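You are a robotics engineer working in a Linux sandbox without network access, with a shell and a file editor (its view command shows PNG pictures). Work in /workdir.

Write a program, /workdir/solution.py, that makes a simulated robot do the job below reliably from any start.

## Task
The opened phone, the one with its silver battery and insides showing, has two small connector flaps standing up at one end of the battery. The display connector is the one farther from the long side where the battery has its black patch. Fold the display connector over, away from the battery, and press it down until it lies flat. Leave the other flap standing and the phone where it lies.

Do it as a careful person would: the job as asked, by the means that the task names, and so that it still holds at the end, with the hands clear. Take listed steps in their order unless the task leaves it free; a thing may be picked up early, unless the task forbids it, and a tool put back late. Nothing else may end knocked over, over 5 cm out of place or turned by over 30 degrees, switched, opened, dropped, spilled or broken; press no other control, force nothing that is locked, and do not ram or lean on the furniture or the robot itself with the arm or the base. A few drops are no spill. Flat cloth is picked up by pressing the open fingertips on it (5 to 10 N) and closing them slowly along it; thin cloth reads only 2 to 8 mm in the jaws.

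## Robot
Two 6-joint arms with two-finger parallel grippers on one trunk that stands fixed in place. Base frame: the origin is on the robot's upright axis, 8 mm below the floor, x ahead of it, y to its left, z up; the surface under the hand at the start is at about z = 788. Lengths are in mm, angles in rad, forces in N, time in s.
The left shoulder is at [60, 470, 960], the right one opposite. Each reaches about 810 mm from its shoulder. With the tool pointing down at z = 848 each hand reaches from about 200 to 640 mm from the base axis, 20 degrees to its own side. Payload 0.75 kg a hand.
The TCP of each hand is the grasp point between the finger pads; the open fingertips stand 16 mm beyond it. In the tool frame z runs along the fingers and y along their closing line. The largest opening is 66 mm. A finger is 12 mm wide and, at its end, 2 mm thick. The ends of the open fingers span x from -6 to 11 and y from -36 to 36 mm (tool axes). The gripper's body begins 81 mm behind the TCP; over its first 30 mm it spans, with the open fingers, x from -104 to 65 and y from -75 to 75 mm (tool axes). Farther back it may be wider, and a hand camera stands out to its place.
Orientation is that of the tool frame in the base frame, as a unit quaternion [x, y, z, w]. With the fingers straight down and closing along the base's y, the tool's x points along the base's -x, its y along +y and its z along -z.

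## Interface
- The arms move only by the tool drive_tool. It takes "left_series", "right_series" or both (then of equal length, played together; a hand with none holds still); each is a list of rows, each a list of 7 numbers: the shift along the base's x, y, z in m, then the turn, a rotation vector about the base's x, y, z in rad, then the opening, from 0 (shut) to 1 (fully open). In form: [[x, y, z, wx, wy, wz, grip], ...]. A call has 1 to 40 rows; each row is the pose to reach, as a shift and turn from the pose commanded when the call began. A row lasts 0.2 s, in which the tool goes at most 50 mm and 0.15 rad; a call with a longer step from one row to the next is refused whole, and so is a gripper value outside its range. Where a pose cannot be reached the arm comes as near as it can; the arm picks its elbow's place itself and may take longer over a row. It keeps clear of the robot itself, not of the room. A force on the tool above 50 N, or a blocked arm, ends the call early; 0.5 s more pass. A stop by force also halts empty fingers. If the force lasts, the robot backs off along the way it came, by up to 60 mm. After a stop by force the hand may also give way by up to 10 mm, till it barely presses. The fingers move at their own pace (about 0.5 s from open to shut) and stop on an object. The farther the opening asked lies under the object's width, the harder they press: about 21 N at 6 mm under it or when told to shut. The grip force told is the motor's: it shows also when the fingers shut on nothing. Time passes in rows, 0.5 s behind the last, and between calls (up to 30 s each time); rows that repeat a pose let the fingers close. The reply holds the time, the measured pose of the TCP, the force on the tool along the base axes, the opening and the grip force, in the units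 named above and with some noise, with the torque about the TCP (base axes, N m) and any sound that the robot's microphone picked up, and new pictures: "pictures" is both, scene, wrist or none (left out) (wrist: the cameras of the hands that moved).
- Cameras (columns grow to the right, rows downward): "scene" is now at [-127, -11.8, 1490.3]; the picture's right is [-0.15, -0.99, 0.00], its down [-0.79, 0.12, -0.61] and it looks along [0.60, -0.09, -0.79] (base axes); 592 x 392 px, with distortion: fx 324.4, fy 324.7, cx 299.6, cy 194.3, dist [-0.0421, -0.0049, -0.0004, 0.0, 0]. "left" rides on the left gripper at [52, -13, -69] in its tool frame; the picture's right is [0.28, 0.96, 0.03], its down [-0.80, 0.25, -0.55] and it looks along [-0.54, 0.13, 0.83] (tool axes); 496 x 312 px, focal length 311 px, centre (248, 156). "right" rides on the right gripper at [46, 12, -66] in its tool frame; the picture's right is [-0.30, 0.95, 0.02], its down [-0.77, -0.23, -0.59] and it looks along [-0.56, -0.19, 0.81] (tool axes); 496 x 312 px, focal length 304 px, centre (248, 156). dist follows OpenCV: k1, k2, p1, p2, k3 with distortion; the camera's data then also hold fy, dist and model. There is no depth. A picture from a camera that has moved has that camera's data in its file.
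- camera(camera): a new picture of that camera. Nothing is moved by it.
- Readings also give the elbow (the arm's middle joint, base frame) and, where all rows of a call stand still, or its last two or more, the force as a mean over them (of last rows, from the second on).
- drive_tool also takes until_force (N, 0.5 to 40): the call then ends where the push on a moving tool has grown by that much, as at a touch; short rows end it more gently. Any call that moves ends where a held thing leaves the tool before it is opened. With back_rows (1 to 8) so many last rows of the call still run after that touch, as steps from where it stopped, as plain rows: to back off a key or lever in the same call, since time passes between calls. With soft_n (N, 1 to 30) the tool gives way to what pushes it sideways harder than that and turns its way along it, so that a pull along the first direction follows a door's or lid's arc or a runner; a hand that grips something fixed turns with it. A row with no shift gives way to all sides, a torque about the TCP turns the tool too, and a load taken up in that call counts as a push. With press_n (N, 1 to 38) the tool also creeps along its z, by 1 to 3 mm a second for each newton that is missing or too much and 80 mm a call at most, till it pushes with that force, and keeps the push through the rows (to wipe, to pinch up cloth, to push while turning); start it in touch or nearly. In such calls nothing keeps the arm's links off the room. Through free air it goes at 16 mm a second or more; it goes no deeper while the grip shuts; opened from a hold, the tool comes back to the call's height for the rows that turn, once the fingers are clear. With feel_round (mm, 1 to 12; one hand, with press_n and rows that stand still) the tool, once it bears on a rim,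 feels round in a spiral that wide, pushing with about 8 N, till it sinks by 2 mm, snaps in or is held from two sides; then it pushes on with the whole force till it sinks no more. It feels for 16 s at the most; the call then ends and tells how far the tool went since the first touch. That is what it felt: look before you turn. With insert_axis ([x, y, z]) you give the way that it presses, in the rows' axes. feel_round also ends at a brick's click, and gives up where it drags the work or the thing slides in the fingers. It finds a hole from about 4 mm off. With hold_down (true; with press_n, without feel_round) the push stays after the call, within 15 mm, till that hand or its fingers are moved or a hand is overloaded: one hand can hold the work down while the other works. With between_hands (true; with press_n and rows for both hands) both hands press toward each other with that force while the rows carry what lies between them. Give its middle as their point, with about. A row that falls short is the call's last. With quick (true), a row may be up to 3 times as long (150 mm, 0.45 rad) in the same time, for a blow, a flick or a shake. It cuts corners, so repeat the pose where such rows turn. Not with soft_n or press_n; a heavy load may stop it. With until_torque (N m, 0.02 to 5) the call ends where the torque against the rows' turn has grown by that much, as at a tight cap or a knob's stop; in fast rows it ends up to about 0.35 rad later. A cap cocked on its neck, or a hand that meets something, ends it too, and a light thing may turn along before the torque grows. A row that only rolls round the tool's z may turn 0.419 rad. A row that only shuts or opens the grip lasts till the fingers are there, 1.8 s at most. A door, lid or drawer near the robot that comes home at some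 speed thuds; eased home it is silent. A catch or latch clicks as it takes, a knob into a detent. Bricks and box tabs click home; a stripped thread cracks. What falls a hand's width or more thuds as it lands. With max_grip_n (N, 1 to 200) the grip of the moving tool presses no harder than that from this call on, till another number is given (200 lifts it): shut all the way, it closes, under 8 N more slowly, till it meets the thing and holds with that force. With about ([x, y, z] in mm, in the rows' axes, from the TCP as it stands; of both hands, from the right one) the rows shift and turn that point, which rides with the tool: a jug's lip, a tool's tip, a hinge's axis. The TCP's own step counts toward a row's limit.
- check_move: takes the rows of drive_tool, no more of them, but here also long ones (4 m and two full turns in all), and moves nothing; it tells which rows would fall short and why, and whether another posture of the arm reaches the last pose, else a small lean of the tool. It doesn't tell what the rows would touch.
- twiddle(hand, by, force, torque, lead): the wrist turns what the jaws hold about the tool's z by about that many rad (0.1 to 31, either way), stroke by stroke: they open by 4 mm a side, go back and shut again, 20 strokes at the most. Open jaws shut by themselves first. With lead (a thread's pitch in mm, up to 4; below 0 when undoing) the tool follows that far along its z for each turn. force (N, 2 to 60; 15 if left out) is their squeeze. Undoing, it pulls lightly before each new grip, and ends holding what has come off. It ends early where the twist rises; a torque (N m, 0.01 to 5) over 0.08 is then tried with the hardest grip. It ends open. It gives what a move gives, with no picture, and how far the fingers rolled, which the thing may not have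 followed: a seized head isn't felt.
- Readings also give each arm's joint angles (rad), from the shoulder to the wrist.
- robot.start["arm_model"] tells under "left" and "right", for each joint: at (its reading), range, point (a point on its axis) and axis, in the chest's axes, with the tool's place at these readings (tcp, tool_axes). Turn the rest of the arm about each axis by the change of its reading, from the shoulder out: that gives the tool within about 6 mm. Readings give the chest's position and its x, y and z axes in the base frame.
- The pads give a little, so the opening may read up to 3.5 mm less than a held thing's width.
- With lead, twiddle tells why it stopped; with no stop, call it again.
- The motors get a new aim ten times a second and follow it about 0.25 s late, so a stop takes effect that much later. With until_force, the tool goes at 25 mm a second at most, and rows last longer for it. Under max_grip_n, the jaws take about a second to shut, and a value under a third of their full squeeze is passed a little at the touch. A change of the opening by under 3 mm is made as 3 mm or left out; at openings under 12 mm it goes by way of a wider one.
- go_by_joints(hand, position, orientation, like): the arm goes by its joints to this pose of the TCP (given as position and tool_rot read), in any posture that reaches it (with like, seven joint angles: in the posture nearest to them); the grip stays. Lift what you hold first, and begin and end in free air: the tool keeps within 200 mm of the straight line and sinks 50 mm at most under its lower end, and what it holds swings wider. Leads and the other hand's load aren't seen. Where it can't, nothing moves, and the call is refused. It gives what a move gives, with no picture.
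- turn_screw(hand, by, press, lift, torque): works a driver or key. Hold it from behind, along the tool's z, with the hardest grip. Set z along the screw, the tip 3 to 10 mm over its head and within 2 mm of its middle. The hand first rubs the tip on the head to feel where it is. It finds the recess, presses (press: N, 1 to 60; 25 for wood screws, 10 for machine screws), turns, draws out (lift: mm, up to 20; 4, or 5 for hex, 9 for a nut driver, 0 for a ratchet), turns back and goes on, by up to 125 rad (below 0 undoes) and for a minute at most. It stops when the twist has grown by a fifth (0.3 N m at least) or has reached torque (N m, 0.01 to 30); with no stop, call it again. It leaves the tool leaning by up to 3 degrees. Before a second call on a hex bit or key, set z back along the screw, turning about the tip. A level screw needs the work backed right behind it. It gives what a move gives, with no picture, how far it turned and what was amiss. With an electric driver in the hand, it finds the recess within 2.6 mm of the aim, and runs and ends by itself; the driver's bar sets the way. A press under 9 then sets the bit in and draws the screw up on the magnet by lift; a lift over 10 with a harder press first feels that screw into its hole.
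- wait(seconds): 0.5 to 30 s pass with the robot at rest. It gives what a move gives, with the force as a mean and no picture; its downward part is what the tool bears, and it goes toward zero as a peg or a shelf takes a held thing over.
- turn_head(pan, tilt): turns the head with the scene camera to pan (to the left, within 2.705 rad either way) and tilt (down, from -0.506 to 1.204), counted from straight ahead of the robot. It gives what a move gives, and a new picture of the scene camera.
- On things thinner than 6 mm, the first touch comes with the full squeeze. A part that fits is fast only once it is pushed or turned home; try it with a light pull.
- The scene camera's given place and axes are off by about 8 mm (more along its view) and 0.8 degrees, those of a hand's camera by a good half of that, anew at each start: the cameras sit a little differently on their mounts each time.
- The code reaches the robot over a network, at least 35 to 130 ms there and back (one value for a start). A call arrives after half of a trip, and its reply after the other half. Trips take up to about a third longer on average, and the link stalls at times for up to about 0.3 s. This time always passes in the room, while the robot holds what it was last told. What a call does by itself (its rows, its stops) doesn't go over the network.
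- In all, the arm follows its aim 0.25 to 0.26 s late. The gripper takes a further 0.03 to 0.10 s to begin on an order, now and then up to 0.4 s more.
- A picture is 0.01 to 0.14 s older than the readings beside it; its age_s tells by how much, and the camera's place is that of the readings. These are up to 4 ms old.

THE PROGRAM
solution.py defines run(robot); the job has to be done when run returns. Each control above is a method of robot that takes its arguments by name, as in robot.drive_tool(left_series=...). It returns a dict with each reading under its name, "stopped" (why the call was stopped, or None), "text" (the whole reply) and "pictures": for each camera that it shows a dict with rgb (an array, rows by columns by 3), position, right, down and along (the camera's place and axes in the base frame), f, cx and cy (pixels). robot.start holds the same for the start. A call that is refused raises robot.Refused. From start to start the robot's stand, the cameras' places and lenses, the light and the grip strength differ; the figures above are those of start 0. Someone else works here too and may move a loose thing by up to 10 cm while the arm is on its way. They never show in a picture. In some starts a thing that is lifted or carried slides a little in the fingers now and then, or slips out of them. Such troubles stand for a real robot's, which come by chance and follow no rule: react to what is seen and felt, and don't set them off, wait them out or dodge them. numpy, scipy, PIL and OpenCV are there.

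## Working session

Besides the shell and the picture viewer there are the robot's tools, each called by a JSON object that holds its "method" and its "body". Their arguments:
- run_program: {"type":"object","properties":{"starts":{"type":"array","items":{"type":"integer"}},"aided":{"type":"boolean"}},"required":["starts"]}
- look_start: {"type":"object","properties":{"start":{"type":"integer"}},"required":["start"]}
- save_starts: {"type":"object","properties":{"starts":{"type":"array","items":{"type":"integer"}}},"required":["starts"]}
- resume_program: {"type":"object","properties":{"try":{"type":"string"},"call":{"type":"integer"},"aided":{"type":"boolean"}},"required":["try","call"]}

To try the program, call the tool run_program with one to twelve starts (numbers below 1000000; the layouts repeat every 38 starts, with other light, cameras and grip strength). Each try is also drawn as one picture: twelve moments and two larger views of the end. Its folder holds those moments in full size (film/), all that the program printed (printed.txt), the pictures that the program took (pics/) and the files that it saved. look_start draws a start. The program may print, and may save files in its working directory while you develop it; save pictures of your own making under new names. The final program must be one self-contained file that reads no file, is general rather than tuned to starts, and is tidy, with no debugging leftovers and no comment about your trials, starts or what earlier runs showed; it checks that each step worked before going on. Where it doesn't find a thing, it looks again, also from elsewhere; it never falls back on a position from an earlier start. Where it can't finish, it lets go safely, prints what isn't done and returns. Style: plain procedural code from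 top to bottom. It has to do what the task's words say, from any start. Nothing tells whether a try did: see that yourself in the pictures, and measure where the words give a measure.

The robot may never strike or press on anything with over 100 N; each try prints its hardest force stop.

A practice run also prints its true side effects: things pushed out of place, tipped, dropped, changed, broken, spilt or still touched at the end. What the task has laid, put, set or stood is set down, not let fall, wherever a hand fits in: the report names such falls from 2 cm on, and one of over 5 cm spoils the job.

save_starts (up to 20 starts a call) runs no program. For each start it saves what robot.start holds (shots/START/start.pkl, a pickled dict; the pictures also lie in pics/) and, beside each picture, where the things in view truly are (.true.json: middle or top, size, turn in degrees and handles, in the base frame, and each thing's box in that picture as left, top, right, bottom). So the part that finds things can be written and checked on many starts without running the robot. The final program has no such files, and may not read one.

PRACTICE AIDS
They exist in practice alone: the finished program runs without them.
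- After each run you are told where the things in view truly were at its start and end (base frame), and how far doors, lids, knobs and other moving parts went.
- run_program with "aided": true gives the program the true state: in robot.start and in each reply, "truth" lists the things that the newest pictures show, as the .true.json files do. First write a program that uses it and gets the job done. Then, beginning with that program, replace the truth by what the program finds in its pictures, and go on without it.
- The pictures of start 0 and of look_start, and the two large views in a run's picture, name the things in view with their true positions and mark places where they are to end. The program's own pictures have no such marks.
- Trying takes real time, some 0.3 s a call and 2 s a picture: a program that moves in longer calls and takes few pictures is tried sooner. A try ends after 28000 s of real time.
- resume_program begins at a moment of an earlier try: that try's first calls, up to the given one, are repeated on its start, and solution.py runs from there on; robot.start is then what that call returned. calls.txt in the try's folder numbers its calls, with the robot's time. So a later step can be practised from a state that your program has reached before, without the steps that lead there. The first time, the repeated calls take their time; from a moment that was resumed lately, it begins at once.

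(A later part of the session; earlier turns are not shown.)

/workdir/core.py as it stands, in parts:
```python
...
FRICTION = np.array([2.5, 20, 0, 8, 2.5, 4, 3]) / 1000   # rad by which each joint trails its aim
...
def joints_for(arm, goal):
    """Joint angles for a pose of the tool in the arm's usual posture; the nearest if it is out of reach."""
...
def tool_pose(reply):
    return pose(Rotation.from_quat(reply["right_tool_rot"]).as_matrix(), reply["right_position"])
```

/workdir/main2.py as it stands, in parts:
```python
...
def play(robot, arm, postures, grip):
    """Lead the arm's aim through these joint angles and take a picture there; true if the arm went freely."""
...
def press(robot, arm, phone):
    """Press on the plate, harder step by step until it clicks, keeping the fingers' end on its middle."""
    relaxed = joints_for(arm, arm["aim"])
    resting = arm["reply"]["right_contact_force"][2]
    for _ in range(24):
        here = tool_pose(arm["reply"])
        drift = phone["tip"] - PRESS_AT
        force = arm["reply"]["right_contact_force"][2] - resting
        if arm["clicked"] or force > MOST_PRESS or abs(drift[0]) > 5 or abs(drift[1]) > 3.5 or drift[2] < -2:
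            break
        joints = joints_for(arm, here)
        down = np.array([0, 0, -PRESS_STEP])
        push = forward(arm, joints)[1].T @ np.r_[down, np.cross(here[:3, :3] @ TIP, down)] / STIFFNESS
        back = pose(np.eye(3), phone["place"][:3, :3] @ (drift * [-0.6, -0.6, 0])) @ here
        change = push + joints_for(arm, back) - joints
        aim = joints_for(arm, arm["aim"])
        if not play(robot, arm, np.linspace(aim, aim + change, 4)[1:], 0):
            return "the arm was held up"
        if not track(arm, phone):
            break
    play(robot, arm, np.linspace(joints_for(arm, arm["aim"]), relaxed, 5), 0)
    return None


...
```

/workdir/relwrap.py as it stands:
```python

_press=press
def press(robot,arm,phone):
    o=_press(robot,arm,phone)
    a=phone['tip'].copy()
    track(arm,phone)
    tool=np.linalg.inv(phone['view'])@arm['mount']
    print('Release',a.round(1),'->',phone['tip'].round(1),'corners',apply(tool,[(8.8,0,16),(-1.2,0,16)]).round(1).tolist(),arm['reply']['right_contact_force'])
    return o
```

{"method": "run_program", "body": {"starts": [5032,7616,54,130], "aided": true}}

```text
start 5032: the program ran to its end; ended at 47 s after 19 calls; force stops 0; side effects: iron cord is still touched; picture: runs/034_start5032/film.png
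truly, at the start (base frame, mm): display connector middle [395.0, 7.0, 791.0], turned to 59.5 degrees (shut 0.0, open 100.0); taped camera module middle [394.0, 186.0, 897.0], turned -3.0 degrees; lens sticker strip middle [443.0, 187.0, 861.0], turned -3.0 degrees; carded battery middle [479.0, 319.0, 942.0], turned -120.0 degrees; green display box middle [500.0, 250.0, 890.0], turned -92.0 degrees; green display box middle [500.0, 251.0, 850.0], turned -92.0 degrees; green display box middle [501.0, 251.0, 810.0], turned -93.0 degrees; pry card middle [386.0, 89.0, 781.0], turned -13.0 degrees; display box middle [490.0, 258.0, 784.0], turned -93.0 degrees; screen protector pack middle [506.0, 142.0, 791.0], turned -91.0 degrees; phone volume key middle [367.0, 31.0, 785.0], slid to -0.0 (shut 0.0, open 1.0); main board middle [405.0, 32.0, 785.0], turned -93.0 degrees; wooden-handled pry stick middle [530.0, 96.0, 785.0], turned -5.0 degrees; phone power key middle [365.0, 5.0, 785.0], slid to -0.0 (shut 0.0, open 1.0); flux pen middle [544.0, 96.0, 792.0], turned -4.0 degrees; battery connector middle [425.0, 1.0, 792.0], turned to 96.0 degrees (shut 0.0, open 100.0)
truly, at the end (base frame, mm): display connector middle [395.0, 10.0, 786.0], turned to -0.0 degrees (shut 0.0, open 100.0); taped camera module middle [394.0, 186.0, 897.0], turned -3.0 degrees; lens sticker strip middle [443.0, 187.0, 861.0], turned -3.0 degrees; battery connector middle [425.0, 1.0, 792.0], turned to 96.0 degrees (shut 0.0, open 100.0); phone power key middle [365.0, 5.0, 785.0], slid to -0.0 (shut 0.0, open 1.0); phone battery middle [399.0, -37.0, 786.0], turned -95.0 degrees; opened phone middle [401.0, -17.0, 783.0], turned -95.0 degrees; phone volume key middle [367.0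, 31.0, 785.0], slid to -0.0 (shut 0.0, open 1.0); main board middle [405.0, 32.0, 785.0], turned -93.0 degrees; carded battery middle [479.0, 319.0, 942.0], turned -120.0 degrees; green display box middle [500.0, 250.0, 890.0], turned -92.0 degrees; pry card middle [386.0, 89.0, 781.0], turned -13.0 degrees; board cover middle [497.0, -9.0, 783.0], turned -94.0 degrees; phone back cover middle [499.0, -55.0, 782.0], turned -94.0 degrees; green display box middle [500.0, 251.0, 850.0], turned -92.0 degrees; sim tray middle [497.0, -67.0, 783.0], turned -78.0 degrees
truly, parts that move: display connector turns from 0 (shut) to 100 (open) degrees: 59.5 at the start, -0 to 59.5 on the way, -0 at the end; phone volume key slides from 0 (shut) to 1 (open) mm: -0 at the start, -0 to -0 on the way, -0 at the end; phone power key slides from 0 (shut) to 1 (open) mm: -0 at the start, -0 to -0 on the way, -0 at the end; battery connector turns from 0 (shut) to 100 (open) degrees: 96 at the start, 96 to 96 on the way, 96 at the end; steel tweezers leg turns from 0 (shut) to 5 (open) degrees: -0 at the start, -0 to -0 on the way, -0 at the end
Release [-0.3  6.4  2.6] -> [1.2 7.9 3.2] corners [[-3.8, 7.8, 3.2], [6.2, 7.9, 3.2]] [7.5, 8.1, 2.1]
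The display connector is seen at 1 degrees, with a click heard.
Done: the display connector is folded over and pressed flat.

start 7616: the program ran to its end; ended at 45 s after 18 calls; force stops 0; side effects: iron cord is still touched; picture: runs/034_start7616/film.png
truly, at the start (base frame, mm): display connector middle [395.0, 7.0, 791.0], turned to 59.5 degrees (shut 0.0, open 100.0); taped camera module middle [394.0, 186.0, 897.0], turned -3.0 degrees; blue sticker middle [347.0, 192.0, 867.0], turned -3.0 degrees; lens sticker strip middle [443.0, 187.0, 861.0], turned -3.0 degrees; green display box middle [500.0, 250.0, 890.0], turned -92.0 degrees; carded battery middle [479.0, 319.0, 942.0], turned -120.0 degrees; steel tweezers middle [429.0, -183.0, 785.0], turned 14.0 degrees; grey precision screwdriver middle [390.0, -228.0, 789.0], turned -174.0 degrees; steel tweezers leg middle [430.0, -189.0, 785.0], turned to -0.0 degrees (shut 0.0, open 5.0); grey screwdriver swivel cap middle [444.0, -222.0, 790.0], turned to 0.0 degrees (shut 0.0, open 360.0); pink precision screwdriver middle [415.0, -249.0, 788.0], turned 177.0 degrees; rubber band middle [464.0, -212.0, 782.0]; metal spudger middle [438.0, -241.0, 782.0], turned -174.0 degrees; green display box middle [500.0, 251.0, 850.0], turned -92.0 degrees; cleaning toothbrush middle [406.0, -273.0, 789.0], turned -4.0 degrees; pink screwdriver swivel cap middle [473.0, -252.0, 788.0], turned to 0.1 degrees (shut 0.0, open 360.0)
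truly, at the end (base frame, mm): display connector middle [396.0, 11.0, 786.0], turned to -0.0 degrees (shut 0.0, open 100.0); taped camera module middle [394.0, 186.0, 897.0], turned -3.0 degrees; blue sticker middle [347.0, 192.0, 867.0], turned -3.0 degrees; battery connector middle [425.0, 2.0, 792.0], turned to 96.0 degrees (shut 0.0, open 100.0); phone power key middle [365.0, 5.0, 785.0], slid to -0.0 (shut 0.0, open 1.0); phone battery middle [400.0, -36.0, 786.0], turned -95.0 degrees; phone volume key middle [367.0, 32.0, 785.0], slid to -0.0 (shut 0.0, open 1.0); opened phone middle [401.0, -16.0, 783.0], turned -95.0 degrees; main board middle [406.0, 33.0, 785.0], turned -93.0 degrees; lens sticker strip middle [443.0, 187.0, 861.0], turned -3.0 degrees; pry card middle [386.0, 89.0, 781.0], turned -13.0 degrees; green display box middle [500.0, 250.0, 890.0], turned -92.0 degrees; carded battery middle [479.0, 319.0, 942.0], turned -120.0 degrees; board cover middle [497.0, -9.0, 783.0], turned -94.0 degrees; phone back cover middle [499.0, -55.0, 782.0], turned -94.0 degrees; sim tray middle [497.0, -66.0, 783.0], turned -78.0 degrees
truly, parts that move: display connector turns from 0 (shut) to 100 (open) degrees: 59.5 at the start, -0 to 59.5 on the way, -0 at the end; steel tweezers leg turns from 0 (shut) to 5 (open) degrees: -0 at the start, -0 to -0 on the way, -0 at the end; grey screwdriver swivel cap turns from 0 (shut) to 360 (open) degrees: 0 at the start, 0 to 0 on the way, 0 at the end; pink screwdriver swivel cap turns from 0 (shut) to 360 (open) degrees: 0.1 at the start, 0.1 to 0.1 on the way, 0.1 at the end; battery connector turns from 0 (shut) to 100 (open) degrees: 96 at the start, 96 to 96 on the way, 96 at the end; phone power key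 slides from 0 (shut) to 1 (open) mm: -0 at the start, -0 to -0 on the way, -0 at the end; phone volume key slides from 0 (shut) to 1 (open) mm: -0 at the start, -0 to -0 on the way, -0 at the end
Release [-0.9  6.3  2.6] -> [-0.9  6.3  2.6] corners [[-5.9, 6.3, 2.6], [4.1, 6.3, 2.6]] [-0.7, -2.9, 4.1]
The display connector is seen at 1 degrees, with a click heard.
Done: the display connector is folded over and pressed flat.

start 54: the program ran to its end; ended at 47 s after 19 calls; force stops 0; side effects: none; picture: runs/034_start54/film.png
truly, at the start (base frame, mm): display connector middle [395.0, 7.0, 791.0], turned to 59.5 degrees (shut 0.0, open 100.0); taped camera module middle [394.0, 186.0, 897.0], turned -3.0 degrees; blue sticker middle [347.0, 192.0, 867.0], turned -3.0 degrees; lens sticker strip middle [443.0, 187.0, 861.0], turned -3.0 degrees; carded battery middle [479.0, 319.0, 942.0], turned -120.0 degrees; green display box middle [500.0, 250.0, 890.0], turned -92.0 degrees; pry card middle [386.0, 89.0, 781.0], turned -13.0 degrees; green display box middle [500.0, 251.0, 850.0], turned -92.0 degrees; soldering iron middle [313.0, -355.0, 851.0], turned -176.0 degrees; phone volume key middle [367.0, 31.0, 785.0], slid to -0.0 (shut 0.0, open 1.0); grey precision screwdriver middle [390.0, -228.0, 789.0], turned -174.0 degrees; steel tweezers middle [429.0, -183.0, 785.0], turned 14.0 degrees; main board middle [405.0, 32.0, 785.0], turned -93.0 degrees; steel tweezers leg middle [430.0, -190.0, 785.0], turned to -0.0 degrees (shut 0.0, open 5.0); phone power key middle [365.0, 5.0, 785.0], slid to -0.0 (shut 0.0, open 1.0); green display box middle [501.0, 251.0, 810.0], turned -93.0 degrees
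truly, at the end (base frame, mm): display connector middle [395.0, 10.0, 786.0], turned to -0.0 degrees (shut 0.0, open 100.0); battery connector middle [425.0, 2.0, 792.0], turned to 96.0 degrees (shut 0.0, open 100.0); phone power key middle [365.0, 5.0, 785.0], slid to -0.0 (shut 0.0, open 1.0); phone battery middle [400.0, -37.0, 786.0], turned -95.0 degrees; opened phone middle [401.0, -16.0, 783.0], turned -95.0 degrees; phone volume key middle [367.0, 32.0, 785.0], slid to -0.0 (shut 0.0, open 1.0); main board middle [406.0, 33.0, 785.0], turned -93.0 degrees; taped camera module middle [394.0, 186.0, 897.0], turned -3.0 degrees; pry card middle [386.0, 89.0, 781.0], turned -13.0 degrees; blue sticker middle [347.0, 192.0, 867.0], turned -3.0 degrees; board cover middle [497.0, -9.0, 783.0], turned -94.0 degrees; phone back cover middle [499.0, -55.0, 782.0], turned -94.0 degrees; sim tray middle [497.0, -67.0, 783.0], turned -78.0 degrees; silicone repair mat middle [478.0, -88.0, 780.0], turned -93.0 degrees; lens sticker strip middle [443.0, 187.0, 861.0], turned -3.0 degrees; wooden-handled pry stick middle [530.0, 96.0, 785.0], turned -5.0 degrees
truly, parts that move: display connector turns from 0 (shut) to 100 (open) degrees: 59.5 at the start, -0 to 59.5 on the way, -0 at the end; phone volume key slides from 0 (shut) to 1 (open) mm: -0 at the start, -0 to -0 on the way, -0 at the end; steel tweezers leg turns from 0 (shut) to 5 (open) degrees: -0 at the start, -0 to -0 on the way, -0 at the end; phone power key slides from 0 (shut) to 1 (open) mm: -0 at the start, -0 to -0 on the way, -0 at the end; battery connector turns from 0 (shut) to 100 (open) degrees: 96 at the start, 96 to 96 on the way, 96 at the end
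Release [-0.9  6.4  2.6] -> [0.2 8.  3.1] corners [[-4.8, 8.0, 3.0], [5.2, 8.0, 3.1]] [6.2, 7.3, 2.1]
The display connector is seen at 2 degrees, with a click heard.
Done: the display connector is folded over and pressed flat.

start 130: the program ran to its end; ended at 46 s after 19 calls; force stops 0; side effects: iron cord is still touched; picture: runs/034_start130/film.png
truly, at the start (base frame, mm): display connector middle [395.0, 7.0, 791.0], turned to 59.5 degrees (shut 0.0, open 100.0); taped camera module middle [394.0, 186.0, 897.0], turned -3.0 degrees; carded battery middle [479.0, 319.0, 942.0], turned -120.0 degrees; lens sticker strip middle [443.0, 187.0, 861.0], turned -3.0 degrees; green display box middle [500.0, 250.0, 890.0], turned -92.0 degrees; green display box middle [500.0, 251.0, 850.0], turned -92.0 degrees; phone battery middle [399.0, -37.0, 786.0], turned -95.0 degrees; opened phone middle [401.0, -17.0, 783.0], turned -95.0 degrees; steel tweezers middle [429.0, -183.0, 785.0], turned 14.0 degrees; phone power key middle [365.0, 5.0, 785.0], slid to -0.0 (shut 0.0, open 1.0); steel tweezers leg middle [430.0, -190.0, 785.0], turned to -0.0 degrees (shut 0.0, open 5.0); green display box middle [501.0, 251.0, 810.0], turned -93.0 degrees; battery connector middle [425.0, 1.0, 792.0], turned to 96.0 degrees (shut 0.0, open 100.0); grey precision screwdriver middle [390.0, -228.0, 789.0], turned -174.0 degrees; phone volume key middle [367.0, 31.0, 785.0], slid to -0.0 (shut 0.0, open 1.0); grey screwdriver swivel cap middle [444.0, -222.0, 790.0], turned to 0.0 degrees (shut 0.0, open 360.0)
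truly, at the end (base frame, mm): display connector middle [395.0, 10.0, 786.0], turned to -0.0 degrees (shut 0.0, open 100.0); taped camera module middle [394.0, 186.0, 897.0], turned -3.0 degrees; phone power key middle [365.0, 5.0, 785.0], slid to -0.0 (shut 0.0, open 1.0); phone battery middle [400.0, -37.0, 786.0], turned -95.0 degrees; opened phone middle [401.0, -16.0, 783.0], turned -95.0 degrees; phone volume key middle [367.0, 31.0, 785.0], slid to -0.0 (shut 0.0, open 1.0); main board middle [405.0, 32.0, 785.0], turned -93.0 degrees; carded battery middle [479.0, 319.0, 942.0], turned -120.0 degrees; pry card middle [386.0, 89.0, 781.0], turned -13.0 degrees; lens sticker strip middle [443.0, 187.0, 861.0], turned -3.0 degrees; green display box middle [500.0, 250.0, 890.0], turned -92.0 degrees; board cover middle [497.0, -9.0, 783.0], turned -94.0 degrees; phone back cover middle [499.0, -55.0, 782.0], turned -94.0 degrees; sim tray middle [497.0, -67.0, 783.0], turned -78.0 degrees; silicone repair mat middle [478.0, -88.0, 780.0], turned -93.0 degrees; green display box middle [500.0, 251.0, 850.0], turned -92.0 degrees
truly, parts that move: display connector turns from 0 (shut) to 100 (open) degrees: 59.5 at the start, -0 to 59.5 on the way, -0 at the end; phone power key slides from 0 (shut) to 1 (open) mm: -0 at the start, -0 to -0 on the way, -0 at the end; steel tweezers leg turns from 0 (shut) to 5 (open) degrees: -0 at the start, -0 to -0 on the way, -0 at the end; battery connector turns from 0 (shut) to 100 (open) degrees: 96 at the start, 96 to 96 on the way, 96 at the end; phone volume key slides from 0 (shut) to 1 (open) mm: -0 at the start, -0 to -0 on the way, -0 at the end; grey screwdriver swivel cap turns from 0 (shut) to 360 (open) degrees: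 0 at the start, 0 to 0 on the way, 0 at the end
Release [-0.7  6.4  2.6] -> [-0.3  7.5  2.7] corners [[-5.3, 7.5, 2.7], [4.7, 7.5, 2.8]] [-1.2, -1.2, 0.8]
The display connector is seen at 1 degrees, with a click heard.
Done: the display connector is folded over and pressed flat.
```

```bash
cd /workdir && for s in 5032 7616 130 54; do echo $s; tail -11 runs/034_start$s/dev.txt | head -7 | cut -c1-170; done; cp main2.py main3.py && python - <<'E'
s=open('main3.py').read()
s=s.replace('''    relaxed = joints_for(arm, arm["aim"])
''','''    sag = joints_for(arm, arm["aim"]) - arm["slack"] - joints_for(arm, tool_pose(arm["reply"]))
''')
s=s.replace('''    play(robot, arm, np.linspace(joints_for(arm, arm["aim"]), relaxed, 5), 0)
''','''    arm["slack"] = 0 * FRICTION
    relaxed = joints_for(arm, tool_pose(arm["reply"])) + sag   # let off where the hand stands, with no push aside
    play(robot, arm, np.linspace(joints_for(arm, arm["aim"]), relaxed, 5), 0)
''')
open('main3.py','w').write(s)
E
cat core.py main3.py relwrap.py devwrap.py > solution.py
```

```text
5032
#11 [0.57] tip [-0.2  6.   4.7] surp [ 0.1 -0.3 -0.2] ax [ 0.4 -0.5 -5.5] lag [  0 -18  39   0 -21] Fz 1.4 21.6 
#12 [0.57] tip [-0.5  6.2  3.7] surp [-0.1  0.1 -0.1] ax [ 0.4 -0.6 -5.5] lag [  0 -21  43   3 -26] Fz 3.5 12.0 
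#13 [0.57] tip [-0.3  6.2  3.5] surp [0.  0.  0.1] ax [ 0.3 -0.6 -5.6] lag [  1 -26  44  -1 -30] Fz 3.8 9.7 
#14 [0.56] tip [-0.3  6.3  3.3] surp [-0.  -0.1 -0. ] ax [ 0.4 -0.5 -5.5] lag [  0 -27  39   3 -25] Fz 6.0 7.6 
heard 15 click
#15 [0.57] tip [-0.3  6.4  2.6] surp [-0.  -0.3  0.1] ax [ 0.3 -0.5 -5.6] lag [  0 -26  32   2 -19] Fz 7.0 -0.0 click
#16 [0.57] tip [1.2 7.9 3.2] surp [ 0.   0.2 -0. ] ax [ 0.3 -0.6 -5.5] lag [  0  -9  27  -3 -20] Fz 2.1 -0.0 
7616
#10 [0.57] tip [0.2 3.8 6.3] surp [-0.1  0.1 -0.1] ax [ 0.2 -0.3 -5.5] lag [ -2 -15  23  -7  -8] Fz 2.7 42.6 
#11 [0.56] tip [-0.8  5.9  4.1] surp [ 0.1 -0.2  0.3] ax [ 0.2 -0.5 -5.6] lag [ -1 -16  29  -5 -13] Fz 3.2 17.2 
#12 [0.56] tip [-0.9  6.1  3.6] surp [-0.   0.1 -0. ] ax [ 0.3 -0.4 -5.6] lag [  0 -20  32  -4 -18] Fz 4.6 10.9 
#13 [0.56] tip [-0.9  6.1  3.3] surp [-0.1 -0.  -0.1] ax [ 0.2 -0.5 -5.5] lag [  0 -24  33  -5 -19] Fz 6.2 8.4 
heard 14 click
#14 [0.55] tip [-0.9  6.3  2.6] surp [0.2 0.2 0.2] ax [ 0.2 -0.4 -5.6] lag [ -1 -25  29   1 -14] Fz 8.2 -0.0 click
#15 [0.55] tip [-0.9  6.3  2.6] surp [-0.1 -0.2  0. ] ax [ 0.2 -0.5 -5.5] lag [-1 -8 18 -8 -3] Fz 4.1 -0.0 
130
#11 [0.61] tip [-0.4  6.4  4.7] surp [-0.  -0.1 -0.1] ax [ 0.8 -0.4 -5.3] lag [ -2 -19  35   1 -18] Fz 2.5 22.5 
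#12 [0.6] tip [-0.7  6.3  3.7] surp [-0.1  0.4 -0. ] ax [ 0.8 -0.4 -5.2] lag [ -1 -22  37   2 -21] Fz 4.4 12.8 
#13 [0.6] tip [-0.8  6.2  3.4] surp [ 0.  -0.1  0. ] ax [ 0.7 -0.3 -5.3] lag [ -2 -24  34   5 -18] Fz 4.0 9.3 
#14 [0.6] tip [-0.8  6.3  3.3] surp [ 0.  -0.   0.1] ax [ 0.7 -0.3 -5.3] lag [ -1 -29  38   5 -22] Fz 7.2 8.6 
heard 15 click
#15 [0.6] tip [-0.7  6.4  2.6] surp [-0.2 -0.3  0. ] ax [ 0.7 -0.3 -5.2] lag [ -1 -28  30   5 -16] Fz 7.1 -0.0 click
#16 [0.6] tip [-0.3  7.5  2.7] surp [ 0. -0. -0.] ax [ 0.7 -0.4 -5.2] lag [  0  -9  21  -6 -10] Fz 0.8 -0.0 
54
#11 [0.57] tip [-0.7  6.4  5.4] surp [0.1 0.1 0.2] ax [ 1.1 -0.6 -5.3] lag [ -2 -21  43   4 -22] Fz 2.3 16.1 
#12 [0.57] tip [-0.9  6.1  3.9] surp [ 0.2 -0.3 -0.2] ax [ 1.1 -0.6 -5.2] lag [  0 -23  44   3 -25] Fz 4.2 14.8 
#13 [0.56] tip [-0.9  6.3  3.3] surp [-0.4 -0.1 -0.1] ax [ 1.1 -0.7 -5.1] lag [  0 -23  38   2 -20] Fz 4.9 8.3 
#14 [0.56] tip [-0.9  6.3  3.2] surp [-0.1 -0.1  0. ] ax [ 1.  -0.7 -5.2] lag [  1 -27  38   0 -21] Fz 6.3 7.4 
heard 15 click
#15 [0.56] tip [-0.9  6.4  2.6] surp [0.2 0.1 0.1] ax [ 0.9 -0.5 -5.2] lag [  0 -30  40   4 -23] Fz 7.0 -0.0 click
#16 [0.57] tip [0.2 8.  3.1] surp [-0.  -0.3  0. ] ax [ 1.1 -0.5 -5.2] lag [ -1  -8  26   0 -16] Fz 2.1 -0.0 
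```

{"method": "run_program", "body": {"starts": [5032,7616,130], "aided": true}}

```text
start 5032: the program ran to its end; ended at 49 s after 20 calls; force stops 0; side effects: none; picture: runs/035_start5032/film.png
truly, at the start (base frame, mm): display connector middle [395.0, 7.0, 791.0], turned to 59.5 degrees (shut 0.0, open 100.0); taped camera module middle [394.0, 186.0, 897.0], turned -3.0 degrees; lens sticker strip middle [443.0, 187.0, 861.0], turned -3.0 degrees; carded battery middle [479.0, 319.0, 942.0], turned -120.0 degrees; green display box middle [500.0, 250.0, 890.0], turned -92.0 degrees; green display box middle [500.0, 251.0, 850.0], turned -92.0 degrees; green display box middle [501.0, 251.0, 810.0], turned -93.0 degrees; pry card middle [386.0, 89.0, 781.0], turned -13.0 degrees; display box middle [490.0, 258.0, 784.0], turned -93.0 degrees; screen protector pack middle [506.0, 142.0, 791.0], turned -91.0 degrees; phone volume key middle [367.0, 31.0, 785.0], slid to -0.0 (shut 0.0, open 1.0); main board middle [405.0, 32.0, 785.0], turned -93.0 degrees; wooden-handled pry stick middle [530.0, 96.0, 785.0], turned -5.0 degrees; phone power key middle [365.0, 5.0, 785.0], slid to -0.0 (shut 0.0, open 1.0); flux pen middle [544.0, 96.0, 792.0], turned -4.0 degrees; battery connector middle [425.0, 1.0, 792.0], turned to 96.0 degrees (shut 0.0, open 100.0)
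truly, at the end (base frame, mm): display connector middle [395.0, 10.0, 786.0], turned to -0.0 degrees (shut 0.0, open 100.0); taped camera module middle [394.0, 186.0, 897.0], turned -3.0 degrees; battery connector middle [425.0, 1.0, 792.0], turned to 96.0 degrees (shut 0.0, open 100.0); lens sticker strip middle [443.0, 187.0, 861.0], turned -3.0 degrees; phone power key middle [365.0, 5.0, 785.0], slid to -0.0 (shut 0.0, open 1.0); phone volume key middle [367.0, 31.0, 785.0], slid to -0.0 (shut 0.0, open 1.0); phone battery middle [399.0, -37.0, 786.0], turned -95.0 degrees; opened phone middle [401.0, -17.0, 783.0], turned -95.0 degrees; main board middle [405.0, 32.0, 785.0], turned -93.0 degrees; carded battery middle [479.0, 319.0, 942.0], turned -120.0 degrees; green display box middle [500.0, 250.0, 890.0], turned -92.0 degrees; pry card middle [386.0, 89.0, 781.0], turned -13.0 degrees; board cover middle [497.0, -9.0, 783.0], turned -94.0 degrees; phone back cover middle [499.0, -55.0, 782.0], turned -94.0 degrees; sim tray middle [497.0, -67.0, 783.0], turned -78.0 degrees; silicone repair mat middle [478.0, -88.0, 780.0], turned -93.0 degrees
truly, parts that move: display connector turns from 0 (shut) to 100 (open) degrees: 59.5 at the start, -0 to 59.5 on the way, -0 at the end; phone volume key slides from 0 (shut) to 1 (open) mm: -0 at the start, -0 to -0 on the way, -0 at the end; phone power key slides from 0 (shut) to 1 (open) mm: -0 at the start, -0 to -0 on the way, -0 at the end; battery connector turns from 0 (shut) to 100 (open) degrees: 96 at the start, 96 to 96 on the way, 96 at the end; steel tweezers leg turns from 0 (shut) to 5 (open) degrees: -0 at the start, -0 to -0 on the way, -0 at the end
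Release [-0.3  6.8  2.6] -> [-0.6  6.1  2.9] corners [[-5.6, 6.1, 2.8], [4.4, 6.2, 2.9]] [-9.4, -11.7, -2.1]
The display connector is seen at 1 degrees, with a click heard.
Done: the display connector is folded over and pressed flat.

start 7616: the program ran to its end; ended at 44 s after 18 calls; force stops 0; side effects: none; picture: runs/035_start7616/film.png
truly, at the start (base frame, mm): display connector middle [395.0, 7.0, 791.0], turned to 59.5 degrees (shut 0.0, open 100.0); taped camera module middle [394.0, 186.0, 897.0], turned -3.0 degrees; blue sticker middle [347.0, 192.0, 867.0], turned -3.0 degrees; lens sticker strip middle [443.0, 187.0, 861.0], turned -3.0 degrees; green display box middle [500.0, 250.0, 890.0], turned -92.0 degrees; carded battery middle [479.0, 319.0, 942.0], turned -120.0 degrees; steel tweezers middle [429.0, -183.0, 785.0], turned 14.0 degrees; grey precision screwdriver middle [390.0, -228.0, 789.0], turned -174.0 degrees; steel tweezers leg middle [430.0, -189.0, 785.0], turned to -0.0 degrees (shut 0.0, open 5.0); grey screwdriver swivel cap middle [444.0, -222.0, 790.0], turned to 0.0 degrees (shut 0.0, open 360.0); pink precision screwdriver middle [415.0, -249.0, 788.0], turned 177.0 degrees; rubber band middle [464.0, -212.0, 782.0]; metal spudger middle [438.0, -241.0, 782.0], turned -174.0 degrees; green display box middle [500.0, 251.0, 850.0], turned -92.0 degrees; cleaning toothbrush middle [406.0, -273.0, 789.0], turned -4.0 degrees; pink screwdriver swivel cap middle [473.0, -252.0, 788.0], turned to 0.1 degrees (shut 0.0, open 360.0)
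truly, at the end (base frame, mm): display connector middle [395.0, 10.0, 786.0], turned to -0.0 degrees (shut 0.0, open 100.0); taped camera module middle [394.0, 186.0, 897.0], turned -3.0 degrees; blue sticker middle [347.0, 192.0, 867.0], turned -3.0 degrees; battery connector middle [425.0, 1.0, 792.0], turned to 96.0 degrees (shut 0.0, open 100.0); phone power key middle [365.0, 5.0, 785.0], slid to -0.0 (shut 0.0, open 1.0); phone volume key middle [367.0, 31.0, 785.0], slid to -0.0 (shut 0.0, open 1.0); phone battery middle [399.0, -37.0, 786.0], turned -95.0 degrees; opened phone middle [401.0, -17.0, 783.0], turned -95.0 degrees; main board middle [405.0, 32.0, 785.0], turned -93.0 degrees; lens sticker strip middle [443.0, 187.0, 861.0], turned -3.0 degrees; pry card middle [386.0, 89.0, 781.0], turned -13.0 degrees; green display box middle [500.0, 250.0, 890.0], turned -92.0 degrees; carded battery middle [479.0, 319.0, 942.0], turned -120.0 degrees; board cover middle [497.0, -9.0, 783.0], turned -94.0 degrees; phone back cover middle [499.0, -55.0, 782.0], turned -94.0 degrees; sim tray middle [497.0, -66.0, 783.0], turned -78.0 degrees
truly, parts that move: display connector turns from 0 (shut) to 100 (open) degrees: 59.5 at the start, -0 to 59.5 on the way, -0 at the end; steel tweezers leg turns from 0 (shut) to 5 (open) degrees: -0 at the start, -0 to -0 on the way, -0 at the end; grey screwdriver swivel cap turns from 0 (shut) to 360 (open) degrees: 0 at the start, 0 to 0 on the way, 0 at the end; pink screwdriver swivel cap turns from 0 (shut) to 360 (open) degrees: 0.1 at the start, 0.1 to 0.1 on the way, 0.1 at the end; battery connector turns from 0 (shut) to 100 (open) degrees: 96 at the start, 96 to 96 on the way, 96 at the end; phone power key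 slides from 0 (shut) to 1 (open) mm: -0 at the start, -0 to -0 on the way, -0 at the end; phone volume key slides from 0 (shut) to 1 (open) mm: -0 at the start, -0 to -0 on the way, -0 at the end
Release [-0.5  6.4  2.6] -> [-0.6  6.4  2.7] corners [[-5.6, 6.3, 2.7], [4.4, 6.4, 2.7]] [-6.1, -7.8, -1.0]
The display connector is seen at 1 degrees, with a click heard.
Done: the display connector is folded over and pressed flat.

start 130: the program ran to its end; ended at 47 s after 20 calls; force stops 0; side effects: none; picture: runs/035_start130/film.png
truly, at the start (base frame, mm): display connector middle [395.0, 7.0, 791.0], turned to 59.5 degrees (shut 0.0, open 100.0); taped camera module middle [394.0, 186.0, 897.0], turned -3.0 degrees; carded battery middle [479.0, 319.0, 942.0], turned -120.0 degrees; lens sticker strip middle [443.0, 187.0, 861.0], turned -3.0 degrees; green display box middle [500.0, 250.0, 890.0], turned -92.0 degrees; green display box middle [500.0, 251.0, 850.0], turned -92.0 degrees; phone battery middle [399.0, -37.0, 786.0], turned -95.0 degrees; opened phone middle [401.0, -17.0, 783.0], turned -95.0 degrees; steel tweezers middle [429.0, -183.0, 785.0], turned 14.0 degrees; phone power key middle [365.0, 5.0, 785.0], slid to -0.0 (shut 0.0, open 1.0); steel tweezers leg middle [430.0, -190.0, 785.0], turned to -0.0 degrees (shut 0.0, open 5.0); green display box middle [501.0, 251.0, 810.0], turned -93.0 degrees; battery connector middle [425.0, 1.0, 792.0], turned to 96.0 degrees (shut 0.0, open 100.0); grey precision screwdriver middle [390.0, -228.0, 789.0], turned -174.0 degrees; phone volume key middle [367.0, 31.0, 785.0], slid to -0.0 (shut 0.0, open 1.0); grey screwdriver swivel cap middle [444.0, -222.0, 790.0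], turned to 0.0 degrees (shut 0.0, open 360.0)
truly, at the end (base frame, mm): display connector middle [395.0, 10.0, 786.0], turned to -0.0 degrees (shut 0.0, open 100.0); taped camera module middle [394.0, 186.0, 897.0], turned -3.0 degrees; phone power key middle [365.0, 5.0, 785.0], slid to -0.0 (shut 0.0, open 1.0); phone battery middle [399.0, -37.0, 786.0], turned -95.0 degrees; phone volume key middle [367.0, 31.0, 785.0], slid to -0.0 (shut 0.0, open 1.0); opened phone middle [401.0, -17.0, 783.0], turned -95.0 degrees; main board middle [405.0, 32.0, 785.0], turned -93.0 degrees; carded battery middle [479.0, 319.0, 942.0], turned -120.0 degrees; pry card middle [386.0, 89.0, 781.0], turned -13.0 degrees; lens sticker strip middle [443.0, 187.0, 861.0], turned -3.0 degrees; green display box middle [500.0, 250.0, 890.0], turned -92.0 degrees; board cover middle [497.0, -9.0, 783.0], turned -94.0 degrees; phone back cover middle [499.0, -55.0, 782.0], turned -94.0 degrees; sim tray middle [497.0, -67.0, 783.0], turned -78.0 degrees; silicone repair mat middle [478.0, -88.0, 780.0], turned -93.0 degrees; green display box middle [500.0, 251.0, 850.0], turned -92.0 degrees
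truly, parts that move: display connector turns from 0 (shut) to 100 (open) degrees: 59.5 at the start, -0 to 59.5 on the way, -0 at the end; phone power key slides from 0 (shut) to 1 (open) mm: -0 at the start, -0 to -0 on the way, -0 at the end; steel tweezers leg turns from 0 (shut) to 5 (open) degrees: -0 at the start, -0 to -0 on the way, -0 at the end; battery connector turns from 0 (shut) to 100 (open) degrees: 96 at the start, 96 to 96 on the way, 96 at the end; phone volume key slides from 0 (shut) to 1 (open) mm: -0 at the start, -0 to -0 on the way, -0 at the end; grey screwdriver swivel cap turns from 0 (shut) to 360 (open) degrees: 0 at the start, 0 to 0 on the way, 0 at the end
Release [-0.6  6.6  2.6] -> [-1.2  6.1  2.7] corners [[-6.2, 6.0, 2.7], [3.8, 6.1, 2.7]] [-4.2, -5.3, 0.0]
The display connector is seen at 0 degrees, with a click heard.
Done: the display connector is folded over and pressed flat.
```

```bash
cd /workdir && cat core.py main3.py > solution.py && cp solution.py final_v2.py && diff final_v1.py final_v2.py; python -m pyflakes solution.py 2>&1 | head; awk 'length>120' solution.py | wc -l
```

```text
490c490
<     relaxed = joints_for(arm, arm["aim"])
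---
>     sag = joints_for(arm, arm["aim"]) - arm["slack"] - joints_for(arm, tool_pose(arm["reply"]))
507a508,509
>     arm["slack"] = 0 * FRICTION
>     relaxed = joints_for(arm, tool_pose(arm["reply"])) + sag   # let off where the hand stands, with no push aside
python3.13: No module named pyflakes
0
```

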